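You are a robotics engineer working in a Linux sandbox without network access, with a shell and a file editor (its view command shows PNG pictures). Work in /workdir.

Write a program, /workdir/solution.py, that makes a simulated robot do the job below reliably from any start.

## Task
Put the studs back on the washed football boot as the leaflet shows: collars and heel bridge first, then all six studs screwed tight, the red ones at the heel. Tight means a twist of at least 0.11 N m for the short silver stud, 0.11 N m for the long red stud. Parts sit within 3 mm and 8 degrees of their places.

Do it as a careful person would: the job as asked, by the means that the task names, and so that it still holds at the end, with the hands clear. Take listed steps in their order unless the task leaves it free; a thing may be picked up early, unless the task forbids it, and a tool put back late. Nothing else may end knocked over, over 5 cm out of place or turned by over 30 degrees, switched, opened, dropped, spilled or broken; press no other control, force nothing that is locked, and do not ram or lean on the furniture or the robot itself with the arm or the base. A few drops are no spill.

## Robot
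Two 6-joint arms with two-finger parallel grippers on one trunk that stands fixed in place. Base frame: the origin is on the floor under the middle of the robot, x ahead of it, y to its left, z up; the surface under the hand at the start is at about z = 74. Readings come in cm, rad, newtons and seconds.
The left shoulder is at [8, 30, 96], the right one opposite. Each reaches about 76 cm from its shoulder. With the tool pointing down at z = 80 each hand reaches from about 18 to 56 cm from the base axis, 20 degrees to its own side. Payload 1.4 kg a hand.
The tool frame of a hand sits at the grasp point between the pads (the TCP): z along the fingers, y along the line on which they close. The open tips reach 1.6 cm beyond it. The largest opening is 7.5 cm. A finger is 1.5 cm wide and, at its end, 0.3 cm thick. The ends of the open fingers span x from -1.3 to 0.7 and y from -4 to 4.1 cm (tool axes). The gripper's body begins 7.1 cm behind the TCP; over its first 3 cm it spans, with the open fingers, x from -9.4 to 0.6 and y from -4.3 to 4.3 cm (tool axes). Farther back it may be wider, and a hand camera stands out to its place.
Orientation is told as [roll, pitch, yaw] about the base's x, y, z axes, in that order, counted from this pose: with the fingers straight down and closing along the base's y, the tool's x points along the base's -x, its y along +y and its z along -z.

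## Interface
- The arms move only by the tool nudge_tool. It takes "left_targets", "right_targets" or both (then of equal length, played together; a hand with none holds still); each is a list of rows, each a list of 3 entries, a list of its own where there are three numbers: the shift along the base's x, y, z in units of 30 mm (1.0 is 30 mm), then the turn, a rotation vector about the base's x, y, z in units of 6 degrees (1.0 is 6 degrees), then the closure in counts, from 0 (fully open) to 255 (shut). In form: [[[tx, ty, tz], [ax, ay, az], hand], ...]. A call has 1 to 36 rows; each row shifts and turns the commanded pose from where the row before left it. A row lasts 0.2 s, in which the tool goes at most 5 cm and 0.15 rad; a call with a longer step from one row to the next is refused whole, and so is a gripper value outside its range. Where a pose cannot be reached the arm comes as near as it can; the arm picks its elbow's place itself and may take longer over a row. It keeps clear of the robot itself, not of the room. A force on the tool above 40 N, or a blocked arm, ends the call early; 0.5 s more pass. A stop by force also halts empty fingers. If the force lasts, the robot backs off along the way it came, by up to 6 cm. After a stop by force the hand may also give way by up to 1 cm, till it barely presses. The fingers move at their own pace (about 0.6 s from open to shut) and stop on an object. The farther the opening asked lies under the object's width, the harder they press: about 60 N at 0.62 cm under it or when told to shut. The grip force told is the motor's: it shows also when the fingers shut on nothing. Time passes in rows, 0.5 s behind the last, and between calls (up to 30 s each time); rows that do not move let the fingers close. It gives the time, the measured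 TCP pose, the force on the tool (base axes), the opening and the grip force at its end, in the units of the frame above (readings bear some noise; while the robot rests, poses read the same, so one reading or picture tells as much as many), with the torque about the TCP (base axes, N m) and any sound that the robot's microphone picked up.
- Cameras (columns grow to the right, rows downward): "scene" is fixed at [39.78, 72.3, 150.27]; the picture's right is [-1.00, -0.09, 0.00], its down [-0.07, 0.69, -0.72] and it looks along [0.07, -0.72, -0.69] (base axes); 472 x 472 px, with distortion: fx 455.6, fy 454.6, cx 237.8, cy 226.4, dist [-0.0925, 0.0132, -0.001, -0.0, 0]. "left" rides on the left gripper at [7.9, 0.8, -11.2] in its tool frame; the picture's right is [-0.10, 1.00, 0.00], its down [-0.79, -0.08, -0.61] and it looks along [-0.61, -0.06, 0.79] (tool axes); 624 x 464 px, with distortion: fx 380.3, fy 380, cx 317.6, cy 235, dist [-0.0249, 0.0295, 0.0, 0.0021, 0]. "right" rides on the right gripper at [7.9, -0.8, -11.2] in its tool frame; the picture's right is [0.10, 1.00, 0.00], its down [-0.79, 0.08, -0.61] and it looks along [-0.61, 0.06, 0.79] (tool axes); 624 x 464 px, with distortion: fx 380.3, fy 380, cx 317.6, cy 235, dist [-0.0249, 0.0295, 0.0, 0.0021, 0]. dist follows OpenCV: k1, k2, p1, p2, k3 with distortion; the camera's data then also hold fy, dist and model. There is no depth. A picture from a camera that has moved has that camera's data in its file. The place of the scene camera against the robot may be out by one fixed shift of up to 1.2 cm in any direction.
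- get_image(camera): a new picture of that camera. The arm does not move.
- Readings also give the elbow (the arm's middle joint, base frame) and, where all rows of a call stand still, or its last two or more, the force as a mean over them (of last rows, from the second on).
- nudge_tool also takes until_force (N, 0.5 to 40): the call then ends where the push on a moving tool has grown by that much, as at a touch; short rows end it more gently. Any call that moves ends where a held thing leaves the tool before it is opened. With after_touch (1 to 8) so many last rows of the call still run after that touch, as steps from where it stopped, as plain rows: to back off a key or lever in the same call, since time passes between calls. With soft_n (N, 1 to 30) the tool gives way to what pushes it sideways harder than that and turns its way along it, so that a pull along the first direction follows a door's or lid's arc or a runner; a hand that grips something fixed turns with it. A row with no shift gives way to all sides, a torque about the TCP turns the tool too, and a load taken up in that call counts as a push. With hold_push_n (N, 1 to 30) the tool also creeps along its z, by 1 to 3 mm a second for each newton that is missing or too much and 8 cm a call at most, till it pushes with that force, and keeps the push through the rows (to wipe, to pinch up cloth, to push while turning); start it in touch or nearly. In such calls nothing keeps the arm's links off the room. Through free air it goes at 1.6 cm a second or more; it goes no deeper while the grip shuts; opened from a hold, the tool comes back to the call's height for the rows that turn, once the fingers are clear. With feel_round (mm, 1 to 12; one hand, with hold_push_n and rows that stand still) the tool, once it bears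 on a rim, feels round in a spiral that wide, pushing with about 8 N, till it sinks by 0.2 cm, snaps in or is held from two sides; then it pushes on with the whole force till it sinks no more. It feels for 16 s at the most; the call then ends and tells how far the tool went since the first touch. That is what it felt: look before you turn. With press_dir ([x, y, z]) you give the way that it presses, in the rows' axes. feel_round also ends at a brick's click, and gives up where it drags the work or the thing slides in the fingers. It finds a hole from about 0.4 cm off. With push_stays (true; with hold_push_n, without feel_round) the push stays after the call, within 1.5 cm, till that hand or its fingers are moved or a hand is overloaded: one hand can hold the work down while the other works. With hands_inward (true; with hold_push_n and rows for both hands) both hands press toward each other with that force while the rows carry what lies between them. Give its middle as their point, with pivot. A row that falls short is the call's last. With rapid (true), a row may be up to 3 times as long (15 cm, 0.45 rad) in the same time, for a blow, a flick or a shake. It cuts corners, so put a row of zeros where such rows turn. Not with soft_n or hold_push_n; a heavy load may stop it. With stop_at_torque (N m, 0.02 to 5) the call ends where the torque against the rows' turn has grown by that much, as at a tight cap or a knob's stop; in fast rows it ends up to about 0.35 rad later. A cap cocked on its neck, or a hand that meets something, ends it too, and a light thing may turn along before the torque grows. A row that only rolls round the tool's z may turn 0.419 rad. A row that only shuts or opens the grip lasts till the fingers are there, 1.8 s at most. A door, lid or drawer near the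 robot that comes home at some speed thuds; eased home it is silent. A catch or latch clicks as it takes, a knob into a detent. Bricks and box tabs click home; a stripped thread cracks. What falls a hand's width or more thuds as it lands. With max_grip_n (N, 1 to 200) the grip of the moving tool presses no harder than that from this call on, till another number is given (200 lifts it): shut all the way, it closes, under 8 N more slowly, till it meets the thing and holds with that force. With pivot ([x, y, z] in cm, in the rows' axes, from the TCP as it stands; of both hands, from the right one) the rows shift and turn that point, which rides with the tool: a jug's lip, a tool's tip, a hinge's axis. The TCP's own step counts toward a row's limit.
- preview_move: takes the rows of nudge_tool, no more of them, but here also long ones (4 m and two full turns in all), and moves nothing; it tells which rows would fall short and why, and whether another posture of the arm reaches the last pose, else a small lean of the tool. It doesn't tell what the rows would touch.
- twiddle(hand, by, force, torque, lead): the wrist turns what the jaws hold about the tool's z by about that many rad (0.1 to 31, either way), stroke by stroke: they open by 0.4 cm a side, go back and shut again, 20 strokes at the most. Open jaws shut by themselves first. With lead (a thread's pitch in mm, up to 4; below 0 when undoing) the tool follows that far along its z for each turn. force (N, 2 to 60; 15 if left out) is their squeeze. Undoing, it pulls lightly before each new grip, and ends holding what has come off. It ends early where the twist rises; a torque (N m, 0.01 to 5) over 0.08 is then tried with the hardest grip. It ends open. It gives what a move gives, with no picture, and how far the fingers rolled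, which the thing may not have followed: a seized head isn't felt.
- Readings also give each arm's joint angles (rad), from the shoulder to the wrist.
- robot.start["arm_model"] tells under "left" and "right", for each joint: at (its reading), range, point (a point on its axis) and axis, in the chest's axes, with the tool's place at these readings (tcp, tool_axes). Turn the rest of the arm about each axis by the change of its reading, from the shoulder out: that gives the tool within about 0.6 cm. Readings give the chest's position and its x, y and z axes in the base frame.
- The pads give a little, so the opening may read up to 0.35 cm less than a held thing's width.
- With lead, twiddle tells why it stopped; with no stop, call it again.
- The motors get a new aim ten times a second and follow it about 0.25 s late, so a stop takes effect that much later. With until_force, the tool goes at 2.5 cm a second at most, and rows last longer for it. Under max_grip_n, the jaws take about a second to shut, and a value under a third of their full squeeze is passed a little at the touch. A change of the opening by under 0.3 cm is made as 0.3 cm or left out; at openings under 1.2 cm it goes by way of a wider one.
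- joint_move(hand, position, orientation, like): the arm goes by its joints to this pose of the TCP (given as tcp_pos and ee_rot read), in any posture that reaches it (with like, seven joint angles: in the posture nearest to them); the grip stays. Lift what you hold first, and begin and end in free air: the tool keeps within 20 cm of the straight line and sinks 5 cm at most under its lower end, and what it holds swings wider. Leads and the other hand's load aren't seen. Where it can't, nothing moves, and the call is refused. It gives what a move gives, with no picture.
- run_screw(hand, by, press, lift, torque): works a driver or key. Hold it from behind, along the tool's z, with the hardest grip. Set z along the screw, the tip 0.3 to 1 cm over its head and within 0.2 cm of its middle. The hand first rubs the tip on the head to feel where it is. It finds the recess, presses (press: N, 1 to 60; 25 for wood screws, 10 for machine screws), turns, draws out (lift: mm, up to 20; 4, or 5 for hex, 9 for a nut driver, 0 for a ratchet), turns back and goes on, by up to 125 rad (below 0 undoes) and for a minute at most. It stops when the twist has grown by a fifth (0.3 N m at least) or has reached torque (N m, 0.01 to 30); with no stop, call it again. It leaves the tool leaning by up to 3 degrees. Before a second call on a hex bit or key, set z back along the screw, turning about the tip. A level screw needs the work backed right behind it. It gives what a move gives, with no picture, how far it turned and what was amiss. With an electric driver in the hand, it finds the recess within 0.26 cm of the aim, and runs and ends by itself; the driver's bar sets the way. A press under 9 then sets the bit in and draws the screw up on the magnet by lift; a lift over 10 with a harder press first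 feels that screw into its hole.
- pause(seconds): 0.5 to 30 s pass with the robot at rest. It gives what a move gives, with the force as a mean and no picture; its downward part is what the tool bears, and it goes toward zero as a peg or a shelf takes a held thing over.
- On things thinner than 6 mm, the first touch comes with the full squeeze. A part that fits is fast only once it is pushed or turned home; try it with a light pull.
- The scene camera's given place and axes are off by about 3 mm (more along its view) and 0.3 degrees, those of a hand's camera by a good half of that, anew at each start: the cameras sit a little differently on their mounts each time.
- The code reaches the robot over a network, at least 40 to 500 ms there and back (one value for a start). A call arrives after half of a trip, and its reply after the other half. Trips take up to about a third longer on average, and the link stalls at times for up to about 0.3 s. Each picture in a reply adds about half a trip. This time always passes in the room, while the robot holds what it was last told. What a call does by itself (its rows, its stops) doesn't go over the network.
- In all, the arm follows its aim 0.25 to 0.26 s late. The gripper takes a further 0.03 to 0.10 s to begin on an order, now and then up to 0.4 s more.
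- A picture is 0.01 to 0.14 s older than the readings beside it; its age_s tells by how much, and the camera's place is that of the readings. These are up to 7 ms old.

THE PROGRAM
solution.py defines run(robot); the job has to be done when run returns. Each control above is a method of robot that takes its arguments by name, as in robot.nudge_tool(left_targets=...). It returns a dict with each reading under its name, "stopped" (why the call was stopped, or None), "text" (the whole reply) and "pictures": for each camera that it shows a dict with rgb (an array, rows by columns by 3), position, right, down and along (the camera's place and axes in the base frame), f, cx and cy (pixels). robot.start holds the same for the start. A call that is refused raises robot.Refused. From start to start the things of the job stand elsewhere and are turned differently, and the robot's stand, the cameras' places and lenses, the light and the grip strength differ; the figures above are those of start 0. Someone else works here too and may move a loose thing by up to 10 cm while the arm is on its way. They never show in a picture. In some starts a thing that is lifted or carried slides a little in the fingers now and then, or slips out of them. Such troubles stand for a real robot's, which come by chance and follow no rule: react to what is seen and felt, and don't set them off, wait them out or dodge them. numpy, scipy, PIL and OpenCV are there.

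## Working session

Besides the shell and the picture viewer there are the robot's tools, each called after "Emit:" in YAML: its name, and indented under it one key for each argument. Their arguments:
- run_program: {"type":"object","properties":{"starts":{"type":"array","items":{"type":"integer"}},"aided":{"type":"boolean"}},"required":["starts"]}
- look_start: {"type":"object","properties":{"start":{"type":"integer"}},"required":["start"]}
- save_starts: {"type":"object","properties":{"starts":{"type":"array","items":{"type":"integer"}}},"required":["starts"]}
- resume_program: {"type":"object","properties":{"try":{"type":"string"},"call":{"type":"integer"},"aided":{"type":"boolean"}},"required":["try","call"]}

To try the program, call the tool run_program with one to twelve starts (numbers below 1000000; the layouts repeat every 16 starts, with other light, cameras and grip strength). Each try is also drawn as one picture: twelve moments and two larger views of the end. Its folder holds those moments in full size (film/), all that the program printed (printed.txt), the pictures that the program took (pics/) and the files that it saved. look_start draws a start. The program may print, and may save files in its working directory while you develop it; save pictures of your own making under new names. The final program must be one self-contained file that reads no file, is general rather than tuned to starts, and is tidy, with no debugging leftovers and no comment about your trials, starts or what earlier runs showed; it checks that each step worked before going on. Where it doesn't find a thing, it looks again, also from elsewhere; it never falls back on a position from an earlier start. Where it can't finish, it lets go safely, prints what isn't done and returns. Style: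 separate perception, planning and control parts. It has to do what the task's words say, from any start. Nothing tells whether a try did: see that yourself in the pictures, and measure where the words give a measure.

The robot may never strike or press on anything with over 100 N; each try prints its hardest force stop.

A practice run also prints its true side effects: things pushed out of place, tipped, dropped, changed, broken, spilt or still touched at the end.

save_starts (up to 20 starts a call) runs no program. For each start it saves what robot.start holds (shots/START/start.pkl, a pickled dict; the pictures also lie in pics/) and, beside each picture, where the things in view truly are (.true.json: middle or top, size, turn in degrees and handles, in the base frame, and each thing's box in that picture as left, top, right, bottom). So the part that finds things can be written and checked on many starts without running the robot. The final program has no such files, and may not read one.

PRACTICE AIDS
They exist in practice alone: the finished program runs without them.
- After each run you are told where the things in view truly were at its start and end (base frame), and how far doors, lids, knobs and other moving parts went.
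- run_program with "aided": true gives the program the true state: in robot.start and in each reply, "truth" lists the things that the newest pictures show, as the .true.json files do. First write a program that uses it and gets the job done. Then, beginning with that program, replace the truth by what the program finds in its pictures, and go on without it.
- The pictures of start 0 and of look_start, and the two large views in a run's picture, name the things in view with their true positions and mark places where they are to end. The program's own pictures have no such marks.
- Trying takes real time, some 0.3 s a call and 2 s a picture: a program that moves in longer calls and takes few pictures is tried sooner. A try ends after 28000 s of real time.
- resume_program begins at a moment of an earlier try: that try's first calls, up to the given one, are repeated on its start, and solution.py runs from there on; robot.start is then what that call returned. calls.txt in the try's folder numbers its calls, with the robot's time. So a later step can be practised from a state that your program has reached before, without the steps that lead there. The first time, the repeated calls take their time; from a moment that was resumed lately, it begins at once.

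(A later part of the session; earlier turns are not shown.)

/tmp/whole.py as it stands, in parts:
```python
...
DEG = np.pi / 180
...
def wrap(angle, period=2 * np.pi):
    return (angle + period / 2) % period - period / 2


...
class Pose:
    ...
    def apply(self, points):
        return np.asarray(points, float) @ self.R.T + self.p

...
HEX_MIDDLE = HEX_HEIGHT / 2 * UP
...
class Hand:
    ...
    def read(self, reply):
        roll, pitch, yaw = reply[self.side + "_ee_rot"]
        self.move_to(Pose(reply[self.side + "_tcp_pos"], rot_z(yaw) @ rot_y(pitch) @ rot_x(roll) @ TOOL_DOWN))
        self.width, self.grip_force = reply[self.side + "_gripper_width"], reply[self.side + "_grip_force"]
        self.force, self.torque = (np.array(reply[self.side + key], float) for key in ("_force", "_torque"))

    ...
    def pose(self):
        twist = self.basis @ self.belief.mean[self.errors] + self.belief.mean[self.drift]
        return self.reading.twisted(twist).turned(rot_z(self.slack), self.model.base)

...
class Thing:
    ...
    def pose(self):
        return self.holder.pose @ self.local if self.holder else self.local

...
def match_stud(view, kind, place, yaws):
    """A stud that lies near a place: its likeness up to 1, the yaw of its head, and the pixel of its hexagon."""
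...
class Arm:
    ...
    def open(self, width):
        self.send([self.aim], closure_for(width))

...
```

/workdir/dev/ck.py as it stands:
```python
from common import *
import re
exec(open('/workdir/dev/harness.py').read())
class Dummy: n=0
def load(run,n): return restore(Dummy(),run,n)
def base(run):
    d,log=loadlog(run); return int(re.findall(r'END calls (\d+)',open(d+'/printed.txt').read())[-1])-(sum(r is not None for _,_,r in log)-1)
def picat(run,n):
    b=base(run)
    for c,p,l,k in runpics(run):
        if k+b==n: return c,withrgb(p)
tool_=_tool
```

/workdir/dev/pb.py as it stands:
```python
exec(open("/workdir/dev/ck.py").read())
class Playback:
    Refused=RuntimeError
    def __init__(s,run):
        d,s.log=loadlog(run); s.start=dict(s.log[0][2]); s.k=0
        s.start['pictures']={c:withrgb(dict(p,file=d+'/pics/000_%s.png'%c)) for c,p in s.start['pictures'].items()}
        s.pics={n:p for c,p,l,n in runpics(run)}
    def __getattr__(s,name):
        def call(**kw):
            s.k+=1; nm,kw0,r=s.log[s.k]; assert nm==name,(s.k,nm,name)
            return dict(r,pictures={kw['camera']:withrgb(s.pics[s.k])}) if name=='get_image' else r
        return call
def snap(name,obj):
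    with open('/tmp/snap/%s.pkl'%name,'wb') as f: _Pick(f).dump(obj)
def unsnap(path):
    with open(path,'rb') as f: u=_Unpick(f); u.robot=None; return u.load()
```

Emit:
run_program:
  starts: [129,133,142,145,149,158]
  aided: true

```text
start 129: the program ran to its end; ended at 301 s after 215 calls; force stops 0; side effects: none; picture: runs/040_start129/film.png
truly, at the start (base frame, cm): yellow stud collar middle [34.6, 35.1, 74.5], turned 16.0 degrees; yellow stud collar middle [38.7, 49.1, 74.5], turned -49.0 degrees; yellow stud collar middle [53.6, 34.7, 74.5], turned -128.0 degrees; yellow stud collar middle [54.5, 27.7, 74.5], turned -51.0 degrees; white heel bridge middle [77.0, 37.6, 74.5], turned -70.0 degrees; short silver stud middle [50.0, -5.5, 74.7], turned 152.0 degrees; short silver stud middle [40.9, -18.1, 76.0], turned -62.0 degrees; short silver stud middle [44.4, -12.7, 76.0], turned -45.0 degrees; short silver stud middle [45.3, -17.2, 76.0], turned -28.0 degrees; long red stud middle [48.8, -11.9, 76.3], turned -11.0 degrees; long red stud middle [49.7, -16.4, 76.3], turned 6.0 degrees; stud block middle [44.8, -15.0, 75.0], turned -79.0 degrees
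truly, at the end (base frame, cm): yellow stud collar middle [34.6, 35.1, 74.5], turned 16.0 degrees; yellow stud collar middle [38.7, 49.1, 74.5], turned -49.0 degrees; yellow stud collar middle [53.6, 34.7, 74.5], turned -128.0 degrees; white heel bridge middle [77.0, 37.6, 74.5], turned -70.0 degrees; short silver stud middle [23.5, 1.4, 74.7], turned 2.0 degrees; short silver stud middle [40.9, -18.1, 76.0], turned -62.0 degrees; short silver stud middle [44.4, -12.7, 76.0], turned -45.0 degrees; short silver stud middle [45.3, -17.2, 76.0], turned -28.0 degrees; long red stud middle [48.8, -11.9, 76.3], turned -11.0 degrees; long red stud middle [49.7, -16.4, 76.3], turned 6.0 degrees; stud block middle [44.8, -15.0, 75.0], turned -79.0 degrees
END calls 215 time 300.8 cpu 23

start 133: the program ran to its end; ended at 331 s after 226 calls; force stops 1, the hardest at 40 N; side effects: none; picture: runs/040_start133/film.png
truly, at the start (base frame, cm): yellow stud collar middle [28.2, 4.3, 74.5], turned 68.0 degrees; yellow stud collar middle [33.8, 23.0, 74.5], turned -116.0 degrees; yellow stud collar middle [61.6, 7.5, 74.5], turned 49.0 degrees; yellow stud collar middle [44.3, 23.0, 74.5], turned -73.0 degrees; white heel bridge middle [61.6, 15.1, 74.5], turned 30.0 degrees; short silver stud middle [38.9, -21.3, 76.0], turned -92.0 degrees; short silver stud middle [51.6, -31.6, 74.7], turned 78.0 degrees; short silver stud middle [43.4, -21.5, 76.0], turned -58.0 degrees; short silver stud middle [43.2, -26.1, 76.0], turned -41.0 degrees; long red stud middle [47.9, -21.7, 76.3], turned -24.0 degrees; long red stud middle [47.7, -26.3, 76.3], turned -7.0 degrees; stud block middle [43.3, -23.8, 75.0], turned -92.0 degrees
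truly, at the end (base frame, cm): yellow stud collar middle [28.2, 4.3, 74.5], turned 68.0 degrees; yellow stud collar middle [33.8, 23.0, 74.5], turned -116.0 degrees; yellow stud collar middle [61.6, 7.5, 74.5], turned 49.0 degrees; yellow stud collar middle [44.3, 23.0, 74.5], turned -73.0 degrees; white heel bridge middle [61.6, 15.1, 74.5], turned 30.0 degrees; short silver stud middle [38.9, -21.3, 76.0], turned -92.0 degrees; short silver stud middle [29.4, 9.5, 74.7], turned 89.0 degrees; short silver stud middle [43.4, -21.5, 76.0], turned -58.0 degrees; short silver stud middle [43.2, -26.1, 76.0], turned -41.0 degrees; long red stud middle [47.9, -21.7, 76.3], turned -24.0 degrees; long red stud middle [47.7, -26.3, 76.3], turned -7.0 degrees; stud block middle [43.3, -23.8, 75.0], turned -92.0 degrees
END calls 226 time 331.3 cpu 20

start 142: the program ran to its end; ended at 324 s after 225 calls; force stops 0; side effects: none; picture: runs/040_start142/film.png
truly, at the start (base frame, cm): yellow stud collar middle [41.6, 39.6, 74.5], turned 118.0 degrees; yellow stud collar middle [61.6, 27.4, 74.5], turned -64.0 degrees; yellow stud collar middle [43.0, 49.6, 74.5], turned -170.0 degrees; white heel bridge middle [67.7, 37.2, 74.5], turned -142.0 degrees; short silver stud middle [42.8, -2.7, 76.0], turned -128.0 degrees; short silver stud middle [48.3, -20.0, 74.7], turned -84.0 degrees; short silver stud middle [46.3, -5.4, 76.0], turned -94.0 degrees; short silver stud middle [43.5, -9.1, 76.0], turned -77.0 degrees; long red stud middle [49.8, -8.2, 76.3], turned -60.0 degrees; long red stud middle [47.0, -11.8, 76.3], turned -43.0 degrees; stud block middle [44.9, -7.2, 75.0], turned -128.0 degrees; leaflet middle [80.5, 10.3, 87.3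], turned -93.0 degrees
truly, at the end (base frame, cm): yellow stud collar middle [41.6, 39.6, 74.5], turned 118.0 degrees; yellow stud collar middle [57.2, 41.9, 74.5], turned -98.0 degrees; yellow stud collar middle [61.6, 27.4, 74.5], turned -64.0 degrees; yellow stud collar middle [43.0, 49.6, 74.5], turned -170.0 degrees; white heel bridge middle [67.7, 37.2, 74.5], turned -142.0 degrees; short silver stud middle [42.8, -2.7, 76.0], turned -128.0 degrees; short silver stud middle [29.4, 12.7, 74.7], turned -87.0 degrees; short silver stud middle [46.3, -5.4, 76.0], turned -94.0 degrees; short silver stud middle [43.5, -9.1, 76.0], turned -77.0 degrees; long red stud middle [49.8, -8.2, 76.3], turned -60.0 degrees; long red stud middle [47.0, -11.8, 76.3], turned -43.0 degrees; stud block middle [44.9, -7.2, 75.0], turned -128.0 degrees; black drip cup middle [-6.7, -68.3, 75.0], turned 175.0 degrees
END calls 225 time 324.3 cpu 18

start 145: the program ran to its end; ended at 353 s after 236 calls; force stops 0; side effects: none; picture: runs/040_start145/film.png
truly, at the start (base frame, cm): yellow stud collar middle [34.6, 35.1, 74.5], turned 16.0 degrees; yellow stud collar middle [38.7, 49.1, 74.5], turned -49.0 degrees; yellow stud collar middle [53.6, 34.7, 74.5], turned -128.0 degrees; yellow stud collar middle [54.5, 27.7, 74.5], turned -51.0 degrees; white heel bridge middle [77.0, 37.6, 74.5], turned -70.0 degrees; short silver stud middle [50.0, -5.5, 74.7], turned 152.0 degrees; short silver stud middle [40.9, -18.1, 76.0], turned -62.0 degrees; short silver stud middle [44.4, -12.7, 76.0], turned -45.0 degrees; short silver stud middle [45.3, -17.2, 76.0], turned -28.0 degrees; long red stud middle [48.8, -11.9, 76.3], turned -11.0 degrees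; long red stud middle [49.7, -16.4, 76.3], turned 6.0 degrees; stud block middle [44.8, -15.0, 75.0], turned -79.0 degrees
truly, at the end (base frame, cm): yellow stud collar middle [34.6, 35.1, 74.5], turned 16.0 degrees; yellow stud collar middle [38.7, 49.1, 74.5], turned -49.0 degrees; yellow stud collar middle [53.6, 34.7, 74.5], turned -128.0 degrees; yellow stud collar middle [54.5, 27.7, 74.5], turned -51.0 degrees; white heel bridge middle [77.0, 37.6, 74.5], turned -70.0 degrees; short silver stud middle [35.2, 1.0, 74.7], turned 119.0 degrees; short silver stud middle [40.9, -18.1, 76.0], turned -62.0 degrees; short silver stud middle [44.4, -12.7, 76.0], turned -45.0 degrees; short silver stud middle [45.3, -17.2, 76.0], turned -28.0 degrees; long red stud middle [49.7, -16.4, 76.3], turned 6.0 degrees; stud block middle [44.8, -15.0, 75.0], turned -79.0 degrees; leaflet middle [76.1, -1.6, 87.3], turned -70.0 degrees
END calls 236 time 352.8 cpu 17

start 149: the program ran to its end; ended at 311 s after 224 calls; force stops 0; side effects: none; picture: runs/040_start149/film.png
truly, at the start (base frame, cm): yellow stud collar middle [28.2, 4.3, 74.5], turned 68.0 degrees; yellow stud collar middle [33.8, 23.0, 74.5], turned -116.0 degrees; yellow stud collar middle [44.3, 23.0, 74.5], turned -73.0 degrees; white heel bridge middle [61.6, 15.1, 74.5], turned 30.0 degrees; short silver stud middle [38.9, -21.3, 76.0], turned -92.0 degrees; short silver stud middle [51.6, -31.6, 74.7], turned 78.0 degrees; short silver stud middle [43.4, -21.5, 76.0], turned -58.0 degrees; short silver stud middle [43.2, -26.1, 76.0], turned -41.0 degrees; long red stud middle [47.9, -21.7, 76.3], turned -24.0 degrees; long red stud middle [47.7, -26.3, 76.3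], turned -7.0 degrees; stud block middle [43.3, -23.8, 75.0], turned -92.0 degrees
truly, at the end (base frame, cm): yellow stud collar middle [28.2, 4.3, 74.5], turned 68.0 degrees; yellow stud collar middle [33.8, 23.0, 74.5], turned -116.0 degrees; yellow stud collar middle [44.3, 23.0, 74.5], turned -73.0 degrees; white heel bridge middle [61.6, 15.1, 74.5], turned 30.0 degrees; short silver stud middle [38.9, -21.3, 76.0], turned -92.0 degrees; short silver stud middle [35.7, -13.7, 74.7], turned -29.0 degrees; short silver stud middle [43.4, -21.5, 76.0], turned -58.0 degrees; short silver stud middle [43.2, -26.1, 76.0], turned -41.0 degrees; long red stud middle [47.9, -21.7, 76.3], turned -24.0 degrees; long red stud middle [47.7, -26.3, 76.3], turned -7.0 degrees; stud block middle [43.3, -23.8, 75.0], turned -92.0 degrees
END calls 224 time 310.9 cpu 20

start 158: the program ran to its end; ended at 366 s after 222 calls; force stops 0; side effects: none; picture: runs/040_start158/film.png
truly, at the start (base frame, cm): yellow stud collar middle [41.6, 39.6, 74.5], turned 118.0 degrees; yellow stud collar middle [57.2, 41.9, 74.5], turned -98.0 degrees; yellow stud collar middle [61.6, 27.4, 74.5], turned -64.0 degrees; yellow stud collar middle [43.0, 49.6, 74.5], turned -170.0 degrees; white heel bridge middle [67.7, 37.2, 74.5], turned -142.0 degrees; short silver stud middle [48.3, -20.0, 74.7], turned -84.0 degrees; short silver stud middle [46.3, -5.4, 76.0], turned -94.0 degrees; short silver stud middle [43.5, -9.1, 76.0], turned -77.0 degrees; long red stud middle [49.8, -8.2, 76.3], turned -60.0 degrees; long red stud middle [47.0, -11.8, 76.3], turned -43.0 degrees; stud block middle [44.9, -7.2, 75.0], turned -128.0 degrees; leaflet middle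 [80.5, 10.3, 87.3], turned -93.0 degrees
truly, at the end (base frame, cm): yellow stud collar middle [41.6, 39.6, 74.5], turned 118.0 degrees; yellow stud collar middle [57.2, 41.9, 74.5], turned -98.0 degrees; yellow stud collar middle [61.6, 27.4, 74.5], turned -64.0 degrees; yellow stud collar middle [43.0, 49.6, 74.5], turned -170.0 degrees; white heel bridge middle [67.7, 37.2, 74.5], turned -142.0 degrees; short silver stud middle [42.8, -2.7, 76.0], turned -128.0 degrees; short silver stud middle [35.8, 12.9, 74.7], turned 30.0 degrees; short silver stud middle [46.3, -5.4, 76.0], turned -94.0 degrees; short silver stud middle [43.5, -9.1, 76.0], turned -77.0 degrees; long red stud middle [49.8, -8.2, 76.3], turned -60.0 degrees; long red stud middle [47.0, -11.8, 76.3], turned -43.0 degrees; stud block middle [44.9, -7.2, 75.0], turned -128.0 degrees; black drip cup middle [-6.7, -68.3, 75.0], turned 175.0 degrees; leaflet middle [80.5, 10.3, 87.3], turned -93.0 degrees
END calls 222 time 366.1 cpu 17
```

```bash
cd /workdir; grep -B4 -A2 STOP runs/040_start133/trace.txt | cut -c1-200; cd dev; cat > t53.py <<'E'
exec(open("/workdir/dev/pb.py").read())
from multiprocessing import Pool
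def one(f):
    v,a,part,tr=unsnap(f)
    if not tr: return
    p=part.pose.apply(HEX_MIDDLE); true=(tr[0]['yaw']-90)*DEG
    yaws=np.arange(0,360,8)*DEG
    S=np.array([match_stud(v,part.kind,p,[y])[0] for y in yaws]); off=np.abs(wrap(yaws-true))
    d=np.linalg.norm(v.camera.pose.p-p)
    return f.split('/')[-2][-3:]+f[-9:-4],'near' if a=='near' else 'far' if a and a[0]>1 else 'last' if a else 'over',d,S[off<20*DEG].max(),S[off>40*DEG].max(),wrap(yaws[S.argmax()]-true)/DEG,wrap(yaws[np.where(off<30*DEG,S,0).argmax()]-true)/DEG
R=[r for r in Pool(8).map(one,sorted(glob.glob('/workdir/runs/040*/snap_*.pkl'))) if r]
for k in ('far','near','over','last'):
    A=np.array([r[2:] for r in R if r[1]==k])
    print(k,len(A),'dist %.0f'%A[:,0].mean(),'true score',np.percentile(A[:,1],[0,10,50]),'margin',np.percentile(A[:,1]-A[:,2],[0,10,50]),'wrong',np.sum(np.abs(A[:,3])>30),'|err|',np.percentile(np.abs(A[:,4]),[50,90,100]))
for r in R:
    if r[3]-r[4]<0.03: print(r[:2],np.round(r[2:],2))
E
python t53.py
```

```text
60  route l 1 [25.85  9.06 82.98] y-3 t10
62  route l 2 [27.98  9.95 79.39] y-64 t33
65  refit True silver stud [28.37  9.27 74.67] h-240
68  refit True silver stud [28.4   9.21 74.67] h-240
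74  STOP stopped in row 1 (left hand): the force on the tool passed its limit a l p [28.35  9.67 76.22] lag [0. 0. 0.] F [ 1.3 -0.2  4.5] w 1.46
75  shut l p [28.4   9.7  76.22] lag [ 0.01 -0.01  0.  ] F [ 1.  -0.1  1. ] w 1.48
76 took 1.48 [ 0.53 -0.    0.06]
far 36 dist 28 true score [0.25 0.29 0.36] margin [-0.22 -0.02  0.08] wrong 5 |err| [ 4. 10. 14.]
near 72 dist 21 true score [0.19 0.27 0.37] margin [-0.28  0.01  0.11] wrong 7 |err| [ 2.  8. 14.]
over 36 dist 17 true score [0.18 0.27 0.37] margin [-0.24  0.01  0.11] wrong 3 |err| [ 2.   7.5 23. ]
last 36 dist 15 true score [0.19 0.29 0.38] margin [-0.19 -0.01  0.09] wrong 5 |err| [2.  4.5 8. ]
('129_0165', 'last') [15.06  0.39  0.37  0.    0.  ]
('133_0068', 'last') [14.79  0.32  0.31  1.    1.  ]
('133_0129', 'far') [ 26.71   0.25   0.38 174.   -10.  ]
('133_0131', 'near') [  21.88    0.25    0.4  -170.     14.  ]
('133_0133', 'near') [  21.76    0.23    0.38 -178.     -2.  ]
('133_0137', 'over') [  16.47    0.24    0.34 -178.      6.  ]
('133_0140', 'last') [ 14.97   0.19   0.28 174.    -2.  ]
('133_0166', 'far') [ 27.19   0.25   0.47 177.     1.  ]
('133_0168', 'near') [ 27.     0.25   0.44 169.     1.  ]
('133_0170', 'near') [ 18.03   0.23   0.52 177.     1.  ]
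('133_0172', 'over') [ 17.     0.18   0.42 177.   -23.  ]
('133_0175', 'last') [ 15.23   0.31   0.48 177.     1.  ]
('133_0198', 'far') [  27.      0.26    0.3  -179.     -3.  ]
('133_0200', 'near') [  21.94    0.19    0.38 -179.     -3.  ]
('133_0203', 'near') [  18.4     0.25    0.31 -179.      5.  ]
('133_0205', 'over') [  16.6     0.25    0.46 -179.    -19.  ]
('133_0208', 'last') [  15.07    0.35    0.54 -179.     -3.  ]
('142_0032', 'last') [  15.26    0.28    0.3  -178.      6.  ]
('142_0057', 'far') [27.37  0.32  0.3  -2.   -2.  ]
('142_0065', 'over') [16.44  0.25  0.24  6.    6.  ]
('142_0073', 'last') [ 15.71   0.32   0.33 176.     0.  ]
('142_0098', 'far') [27.3   0.35  0.32  0.    0.  ]
('142_0129', 'far') [ 27.03   0.35   0.35  70.   -10.  ]
('142_0206', 'last') [15.21  0.34  0.32 -4.   -4.  ]
('145_0097', 'far') [32.11  0.27  0.35 49.    9.  ]
('145_0100', 'near') [18.21  0.26  0.25 -7.   -7.  ]
('145_0102', 'near') [18.12  0.26  0.25 -7.   -7.  ]
('145_0133', 'near') [ 17.98   0.36   0.36  45.   -11.  ]
('149_0128', 'far') [32.89  0.31  0.3   0.    0.  ]
('149_0130', 'near') [36.19  0.29  0.29  8.    8.  ]
('149_0132', 'near') [36.22  0.32  0.3   0.    0.  ]
('149_0135', 'over') [15.98  0.35  0.33  0.    0.  ]
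('149_0138', 'last') [14.96  0.36  0.33  0.    0.  ]
('158_0055', 'far') [40.8   0.38  0.36  1.    1.  ]
('158_0154', 'far') [33.02  0.36  0.36  8.    8.  ]
```

```bash
cd /workdir; ls; wc -l src/*.py; cat src/j_job.py
```

```text
dev
pics
runs
shots
solution.py
src
start0
  195 src/a_geometry.py
  122 src/b_models.py
  152 src/c_vision.py
  282 src/d_belief.py
  208 src/e_finding.py
  159 src/f_room.py
  220 src/g_planning.py
  180 src/h_arm.py
  349 src/i_skills.py
  100 src/j_job.py
 1967 total

# =============================================================================
# The job
# =============================================================================

Step = namedtuple("Step", "kind socket")
FAR_ROW_FIRST = SOCKETS[[4, 2, 5, 3]]
STAGES = [[Step("collar", socket) for socket in FAR_ROW_FIRST] + [Step("bridge", np.zeros(3))],
          [Step("silver stud", socket) for socket in FAR_ROW_FIRST] + [Step("red stud", socket) for socket in SOCKETS[:2]]]
ATTEMPTS = 4


class Job:
    def __init__(self, robot):
        self.rig = Rig(robot)
        self.room, self.scout = self.rig.room, Scout(self.rig)
        self.fitter = Fitter(self.scout)

    def is_done(self, step):
        part = self.room.boot and self.room.fitted(*step)
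        return bool(part) and (part.tight or step.kind not in STUD_FACETS)

    def choose(self, parts, place):
        """The best next transfer of one of these parts toward a place on the boot, or None."""
        arms, goal = self.scout.ready_arms(), self.room.boot.pose @ place
        transfers = (Planner(self.room, part).transfer(arms, part, part.pose, goal, 0.15) for part in parts)
        direct = max(filter(None, transfers), key=lambda it: it.score + 0.1 * (it.arm is self.scout.working), default=None)
        if direct and direct.score > 0.5:
            return direct
        detour = next(filter(None, (Planner(self.room, part).detour(arms, part, goal) for part in parts)), None)
        return detour if detour and (not direct or detour.score > direct.score + 0.25) else direct

    def fetch(self, kind, place):
        """Get a part into a hand, with a grip that can bring it to its place on the boot."""
        def best():
            return self.choose(self.room.loose(kind), place)

        near = self.room.boot.pose.apply(BOOT_MIDDLE)
        for _ in range(10):
            near = next((part.pose.p for part in self.room.loose(kind)), near)
            transfer = best() or self.scout.search(best, near)
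            if not transfer:
                raise Mishap(f"no {kind} is to be seen within reach")
            near = transfer.part.pose.p
            transfer = self.scout.sight(transfer.part, transfer.arm) and self.choose([transfer.part], place)
            if transfer:
                _, arm, part, grip, goal = transfer
                self.fitter.take(arm, part, grip)
                if not on_table(goal):
                    return arm, part
                self.fitter.set_down(arm, part, goal)
        raise Mishap(f"no {kind} could be taken")

    def do(self, step):
        kind, socket = step
        if kind not in STUD_FACETS:
            self.fitter.seat(*self.fetch(kind, Pose(socket)), Pose(socket))
            return
        if not self.room.fitted(kind, socket):
            self.fitter.start_stud(*self.fetch(kind, Pose(socket + STUD_START * UP)), socket)
        Wrench(self.scout, self.room.fitted(kind, socket), socket).tighten()

    def recover(self):
        self.room.dismissed.clear()
        if self.scout.working:
            self.fitter.free_hand(self.scout.working)
        self.scout.overview()

    def persist(self, action, *details):
        """Try an action till it works, recovering from each mishap; tells whether it did."""
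        for attempt in range(ATTEMPTS):
            try:
                if attempt:
                    self.recover()
                action(*details)
                return True
            except Mishap as mishap:
                print(f"Trouble: {mishap}.")
        return False

    def complete(self, stage):
        """Do a stage's steps and look the result over; tells whether all is in place."""
        for _ in range(2):
            if not all(self.is_done(step) or self.persist(self.do, step) for step in stage):
                return False
            self.persist(self.scout.inspect)
            if all(map(self.is_done, stage)):
                return True
        return False

    def work(self):
        finished = (self.scout.ready_arms() or self.persist(self.scout.get_ready)) and all(map(self.complete, STAGES))
        self.persist(self.scout.park if finished else self.recover)
        left = Counter(step.kind for stage in STAGES for step in stage if not self.is_done(step))
        if left:
            print("Not done:", ", ".join(f"{count} x {kind}" for kind, count in left.items()))


def run(robot):
    Job(robot).work()
```

```bash
cd /workdir; cat src/i_skills.py
```

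```text
# =============================================================================
# Control: going about and looking
# =============================================================================

class Scout:
    """Takes the arms, one at a time, to where they are needed, and looks for things."""

    def __init__(self, rig):
        self.rig, self.room, self.arms = rig, rig.room, rig.arms
        self.working = None

    def ready_arms(self):
        return [arm for arm in self.arms if arm.camera in self.room.oriented]

    def lookout(self, arm, outward, reach=20, height=100, tilt=4):
        """A pose high up and close to the arm's base, turned outward from straight ahead."""
        yaw = np.sign(arm.model.base[1]) * outward * DEG
        return Pose(arm.model.base * [1, 1, 0] + reach * heading(yaw) + height * UP, tool_rotation(yaw, tilt * DEG))

    def travel(self, arm, pose, width=None):
        """Go to a pose by a clear route, with the other arm out of the way."""
        if self.working is not arm:
            self.park()
        self.working = arm
        spheres = np.vstack([hand_spheres(max(arm.hand.width, width or 0))]
                            + [load_spheres(part) for part in self.room.held_by(arm.hand)])
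        route = Planner(self.room).route(arm, pose, spheres)
        if route is None:
            raise Mishap(f"no clear way for the {arm.side} arm")
        for q in route:
            arm.swing(q, closure_for(width) if width and q is route[-1] else None)

    def park(self):
        if self.working:
            self.travel(self.working, self.lookout(self.working, 55))
        self.working = None

    def look_at(self, point, distance, arms=None, **style):
        """A view of a point from whichever hand gets the best one; None where neither does."""
        planner = Planner(self.room)
        choices = [(*planner.viewpoint(arm, point, distance, **style), arm) for arm in arms or self.arms]
        _, pose, arm = max(choices, key=lambda choice: choice[0] + 0.2 * (choice[2] is self.working and choice[0] > 0))
        if pose is None:
            return None
        self.travel(arm, pose, 7.5)
        return self.rig.look(arm)

    def overview(self):
        self.park()
        self.room.study(self.rig.look())

    def get_ready(self):
        """Find the boot, and let each hand learn its errors from it."""
        for arm in self.arms:
            self.rig.look(arm, self.rig.robot.start).fit(arm.gripper)
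        self.room.study(self.rig.look(None, self.rig.robot.start))
        for arm in self.arms:
            arm.shift(9 * UP)
            arm.swing(arm.model.solve(self.lookout(arm, 55)))
        self.overview()
        for arm, outward in itertools.product(self.arms, (-25, 0, -50, 25)):
            if not self.room.boot:
                self.travel(arm, self.lookout(arm, outward, 26, 106, 18))
                self.room.study(self.rig.look(arm))
        if not self.room.boot:
            raise Mishap("the boot is nowhere to be seen")
        for arm in reversed(self.arms):
            for turn, tilt, distance in ((0, 20, 30), (-35, 40, 24), (35, 40, 24)):
                view = self.look_at(self.room.boot.pose.apply(BOOT_MIDDLE), distance, [arm], turn=turn * DEG, tilt=tilt * DEG)
                if view:
                    view.fit(arm.gripper)
                    self.room.spot_boot(view)
                    self.room.spot_leaflet(view)
        if not self.ready_arms():
            raise Mishap("no hand gets a good look at the boot")
        self.search(lambda: self.room.block, self.room.boot.pose.apply([0, -35, 0]))

    def search(self, found, near):
        """Look over the table, outward from a point, till what is wanted has been found; gives that."""
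        self.overview()
        middle = self.room.boot.pose.apply(BOOT_MIDDLE)
        points = [point for point in box((27, 41, 55, 69), np.arange(-63, 64, 18), (TABLE_Z,))
                  if level_gap(point, middle) < 50]
        result = found()
        for point in sorted([near * [1, 1, 0] + TABLE_Z * UP, *points], key=lambda point: level_gap(point, near)):
            view = not result and self.look_at(point, 32)
            if view:
                self.room.study(view)
                result = found()
        return result

    def sight(self, part, arm):
        """Look at where a part should be; tells whether it is still there."""
        place = part.holder.pose.apply([0, 0, BLOCK_HEIGHT + 0.5]) if part.holder else part.middle
        view = self.look_at(place, 27, [arm])
        if not view:
            return True
        self.room.spot_block(view)
        if not part.holder:
            self.room.spot_parts(view)
        if part in self.room.parts and self.room.refit(view, part, np.pi):
            return True
        self.room.forget(part)
        self.room.dismissed.append((part.kind, place))
        return False

    def confirm(self, part, place):
        """Look from several sides whether a collar or the bridge sits at a place on the boot."""
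        views = (self.look_at(part.middle, 20, self.ready_arms(), turn=turn * DEG, tilt=25 * DEG) for turn in (-40, 0, 40))
        return any(view and self.room.sits_at(view, part, place) for view in views)

    def inspect(self):
        """Look over the sole, and forget the parts that are no longer where they were put."""
        doubtful = [part for part in self.room.held_by(self.room.boot) if part.parts[0][0].hue]
        for turn in (0, -40, 40):
            if doubtful:
                place = np.mean([part.middle for part in doubtful], axis=0)
                view = self.look_at(place, 26, self.ready_arms(), turn=turn * DEG)
                shares = self.room.fit_boot(view or self.rig.look())
                doubtful = [part for part in doubtful if not shares[part]]
        for part in doubtful:
            self.room.forget(part)


# =============================================================================
# Control: taking, seating and screwing
# =============================================================================

CARRY_FORCE = 35
SCREW_FORCE = 30
SCREW_HEIGHT = 1.25             # of the fingers' ends above the pad
FREE_TURNS, MOST_TURNS = 5, 11  # before a stud can be tight, and after which it must be
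STUD_START = 1.5                # of a stud's head above the pad, before it is turned
PULL = 2.0                      # an aim this far above the tool pulls with about 6 N
SET_DOWN_GAP = 0.4              # from here a part is lowered onto the table by feel


class Fitter:
    def __init__(self, scout):
        self.scout, self.rig, self.room = scout, scout.rig, scout.room

    def take(self, arm, part, grip):
        _, tool, way = Planner(self.room, part).stance(arm, part.kind, part.pose, grip, taking=True)
        if tool is None:
            raise Mishap(f"the {part.kind} is out of reach")
        offset = part.pose.inverse() @ tool

        def over(height):
            return (part.pose @ offset).shifted(height * way)

        self.scout.travel(arm, over(3.5), grip.width + OPEN_BY)
        if not self.room.refit(self.rig.look(arm), part):
            self.room.forget(part)
            raise Mishap(f"the {part.kind} is not where it was")
        arm.settle(over(1.9), 0.3, 0.5)
        arm.settle(over(0.6), 0.25, 0.4)
        self.room.refit(self.rig.look(arm), part, 8 * DEG)
        arm.settle(over(0))
        width = arm.shut(CARRY_FORCE)
        if abs(width - grip.width) > 0.4:
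            self.room.forget(part)
            raise Mishap(f"the fingers missed the {part.kind}")
        doubt = [0.15 if lying(part.pose) else 0.05, 0.02, 0.05, 0.01, 0.02, 0.01]
        part.hand_to(arm.hand)
        R = rot_exp(np.cross(part.local.R @ offset.R[:, 1], [0, 1, 0])) @ part.local.R
        part.put(Pose(part.local.p * [1, 0, 1] - R @ offset.p * [0, 1, 0], R), doubt, arm.hand)
        arm.shift(2.5 * way, step=0.6)

    def check_hold(self, arm, part):
        """Look where the hand is, whether it still holds a part, and whether that has slid."""
        if arm.hand.width < 0.8:
            raise Mishap(f"the {part.kind} has slipped out")
        view = self.rig.look(arm)
        self.room.fit_boot(view)
        self.room.refit_held(view, part)

    def bring(self, arm, part, goal, clearance):
        """Hold a part just above its goal, given as a function; gives the tool's pose for a shift from that goal."""
        grip = Grip(part.local.inverse(), arm.hand.width, 0)
        tool = Planner(self.room).stance(arm, part.kind, goal(), grip).tool
        if tool is None:
            raise Mishap(f"the place for the {part.kind} is out of reach")
        turn = rot_z(bearing((goal().inverse() @ tool @ part.local).R[:, 0]))

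        def over(shift):
            return (goal() @ Pose(R=turn)).shifted(shift) @ part.local.inverse()

        self.scout.travel(arm, over((clearance + 3) * UP))
        self.check_hold(arm, part)
        arm.settle(over((clearance + 0.8) * UP), 0.2, 0.3)
        self.check_hold(arm, part)
        return over

    def press_home(self, arm, part, over, clearance, askew=False):
        """Lower a part onto its goal; where it is askew or lands on a rim, wiggle it, and then try beside it."""
        def is_home(within):
            self.check_hold(arm, part)
            return arm.hand.pose.p[2] - over(shift).p[2] < within

        for forward, left in ((0, 0), (-0.3, 0), (0.3, 0), (0, 0.25), (0, -0.25), (-0.6, 0), (0.6, 0)):
            shift = forward * arm.ahead + left * np.cross(UP, arm.ahead)
            arm.settle(over(shift + (clearance + 0.4) * UP), 0.1, 0.3)
            arm.lower(over(shift), clearance + 0.1)
            if is_home(0.2) and not askew:
                return
            arm.wiggle(0.4)
            arm.lower(over(shift), 9)
            if is_home(0.3):
                return
            arm.relax()
            arm.shift(0.8 * UP)
        raise Mishap(f"the {part.kind} does not go home")

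    def set_down(self, arm, part, spot):
        over = self.bring(arm, part, lambda: spot.shifted(SET_DOWN_GAP * UP), 0.0)
        arm.lower(over(-SET_DOWN_GAP * UP), 0.3, beyond=1.0)
        part.rest(part.pose.p, bearing(spot.R[:, 1]) - np.pi / 2, 0.4)
        arm.let_go()

    def free_hand(self, arm):
        """Get a hand empty and into free air; what it still holds is laid on the table."""
        if not arm.holding:
            for part in self.room.held_by(arm.hand):
                self.room.forget(part)
        elif not self.room.held_by(arm.hand):
            arm.open(arm.hand.width + OPEN_BY)
        arm.send([arm.aim.shifted(3 * UP)], arm.closure if arm.holding else closure_for(max(arm.hand.width, 1.0)))
        for part in self.room.held_by(arm.hand):
            planner, grip = Planner(self.room), Grip(part.local.inverse(), arm.hand.width, 0)
            spots = list(planner.free_spots(part.kind))
            if part.kind in STUD_FACETS:
                spots += [Pose([*spot.p[:2], TABLE_Z + SHANK_LENGTH]) for spot in spots[::12]]
            scores = [planner.stance(arm, part.kind, spot.shifted(SET_DOWN_GAP * UP), grip).score for spot in spots]
            self.set_down(arm, part, spots[np.argmax(scores)])

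    def seat(self, arm, part, place):
        """Put a collar or the bridge on its sockets."""
        boot = self.room.boot
        over = self.bring(arm, part, lambda: boot.pose @ place, 0.5)
        self.press_home(arm, part, over, 0.5)
        part.put(place, SEATED, boot)
        arm.let_go()
        at_once = part.kind == "collar" and self.room.sits_at(self.rig.look(arm), part, place)
        if not (at_once or self.scout.confirm(part, place)):
            self.room.forget(part)
            raise Mishap(f"the {part.kind} does not sit right")

    def catches(self, arm, part, axis):
        """Give a stud a first twist, and try with a light pull whether its thread has caught."""
        arm.relax()
        arm.shift(-0.25 * UP)
        offset = arm.aim.p - arm.hand.reading_for(arm.hand.pose).p
        aims = [arm.hand.reading_for(pose).shifted(offset) for pose in Planner(self.room, part).first_twist(arm, axis)]
        arm.send(aims)
        height = arm.hand.reading.p[2]
        arm.shift((arm.lag + PULL) * UP, step=1.0)
        caught = arm.hand.reading.p[2] - height < 0.55
        if not caught:
            arm.send([aim.shifted(PULL * UP) for aim in reversed(aims)])
        return caught

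    def start_stud(self, arm, part, socket):
        """Set a stud into its socket so that its thread catches."""
        boot = self.room.boot
        place = Pose(socket + STUD_START * UP)
        over = self.bring(arm, part, lambda: boot.pose @ place, 0.6)
        for attempt in range(4):
            self.press_home(arm, part, over, 0.6, askew=attempt > 0)
            held = part.local
            part.put(place, [0.03, 0.03, 0.2, 0, 0, 0], boot)
            if self.catches(arm, part, boot.pose.apply(socket)):
                arm.let_go()
                return
            part.put(held, [0.1, 0.02, 0.1, 0.01, 0.05, 0.01], arm.hand)
        raise Mishap(f"the thread of the {part.kind} does not catch")


class Wrench:
    """Screws a started stud down, stroke by stroke, with the tilted hand swinging round the stud's axis."""

    def __init__(self, scout, part, socket):
        self.scout, self.rig, self.room, self.part, self.socket = scout, scout.rig, scout.room, part, socket
        planner, point = Planner(self.room, part), self.room.boot.pose.apply(socket) + SCREW_HEIGHT * UP
        choices = [(*planner.sweep(arm, point, SCREW_OPENING), arm) for arm in scout.ready_arms()]
        _, self.tilt, self.first, self.last, self.arm = max(
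            choices, key=lambda choice: choice[0] * (1.1 if choice[4] is scout.working else 1))
        if self.tilt is None:
            raise Mishap(f"there is no room to turn the {part.kind}")

    def at(self, yaw, lift=0.0):
        return pinch(self.room.boot.pose.apply(self.socket) + (SCREW_HEIGHT + lift) * UP, yaw, self.tilt)

    def arc(self, end, trim):
        """Swing to a yaw, while the aim's offset from the stud changes evenly to the trim."""
        hand = self.arm.hand
        start = end + wrap(bearing(self.arm.ahead) - end)
        offset = self.arm.aim.p - hand.reading_for(self.at(start)).p
        shares = np.linspace(0, 1, int(abs(end - start) / (7.6 * DEG)) + 2)[1:]
        self.arm.send([hand.reading_for(self.at(start + share * (end - start))).shifted(offset + share * (trim - offset))
                       for share in shares])

    def look(self):
        self.room.fit_boot(self.rig.look(self.arm))

    def grip(self):
        """Shut the jaws on the head, at another height where they meet the dome or the collar."""
        for lift in (0, -0.1, 0.1, -0.2, 0.2):
            self.arm.settle(self.at(self.first, lift), 0.22, 0.18)
            if 1.2 < self.arm.shut(SCREW_FORCE) < 1.6:
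                return
            self.arm.open(SCREW_OPENING)
            self.look()
        self.room.forget(self.part)
        raise Mishap(f"the {self.part.kind} does not stand in its socket")

    def stroke(self, steps):
        """Turn the head; gives how often its corners forced the jaws apart."""
        widths = [self.arm.hand.width]
        with contextlib.suppress(Slip):
            for yaw in np.linspace(self.first, self.last, steps + 1)[1:]:
                self.arc(yaw, -0.15 * UP)
                widths.append(self.arm.hand.width)
        self.arm.open(SCREW_OPENING)
        return len(find_peaks([*widths, 0], height=1.37, prominence=0.085)[0])

    def tighten(self):
        """Go on till the head stays put under the jaws, which takes about twice the twist that is asked."""
        arm, span = self.arm, self.first - self.last
        self.scout.travel(arm, self.at(self.last, 3.5), SCREW_OPENING)
        self.look()
        self.arc(self.first, 3.5 * UP)
        self.look()
        arm.settle(self.at(self.first, 0.6), 0.2, 0.3)
        rides, trim = 0, -0.2 * UP
        for count in range(int(MOST_TURNS * 2 * np.pi / span)):
            if count % 6 == 0:
                self.look()
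            self.grip()
            running = count * span < FREE_TURNS * 2 * np.pi
            rides += self.stroke(1 if running else int(span / (20 * DEG) + 0.5)) * (not running)
            if rides >= 2:
                arm.shift(3 * UP, step=1.0)
                self.part.put(Pose(self.socket + COLLAR_HEIGHT * UP), [0.03, 0.03, 0.05, 0, 0, 0], self.room.boot)
                self.part.tight = True
                return
            self.arc(self.first, trim)
            trim = np.clip(trim + 0.6 * (self.at(self.first).p - arm.hand.pose.p), -0.8, 0.8)
        raise Mishap(f"the {self.part.kind} does not get tight")
```

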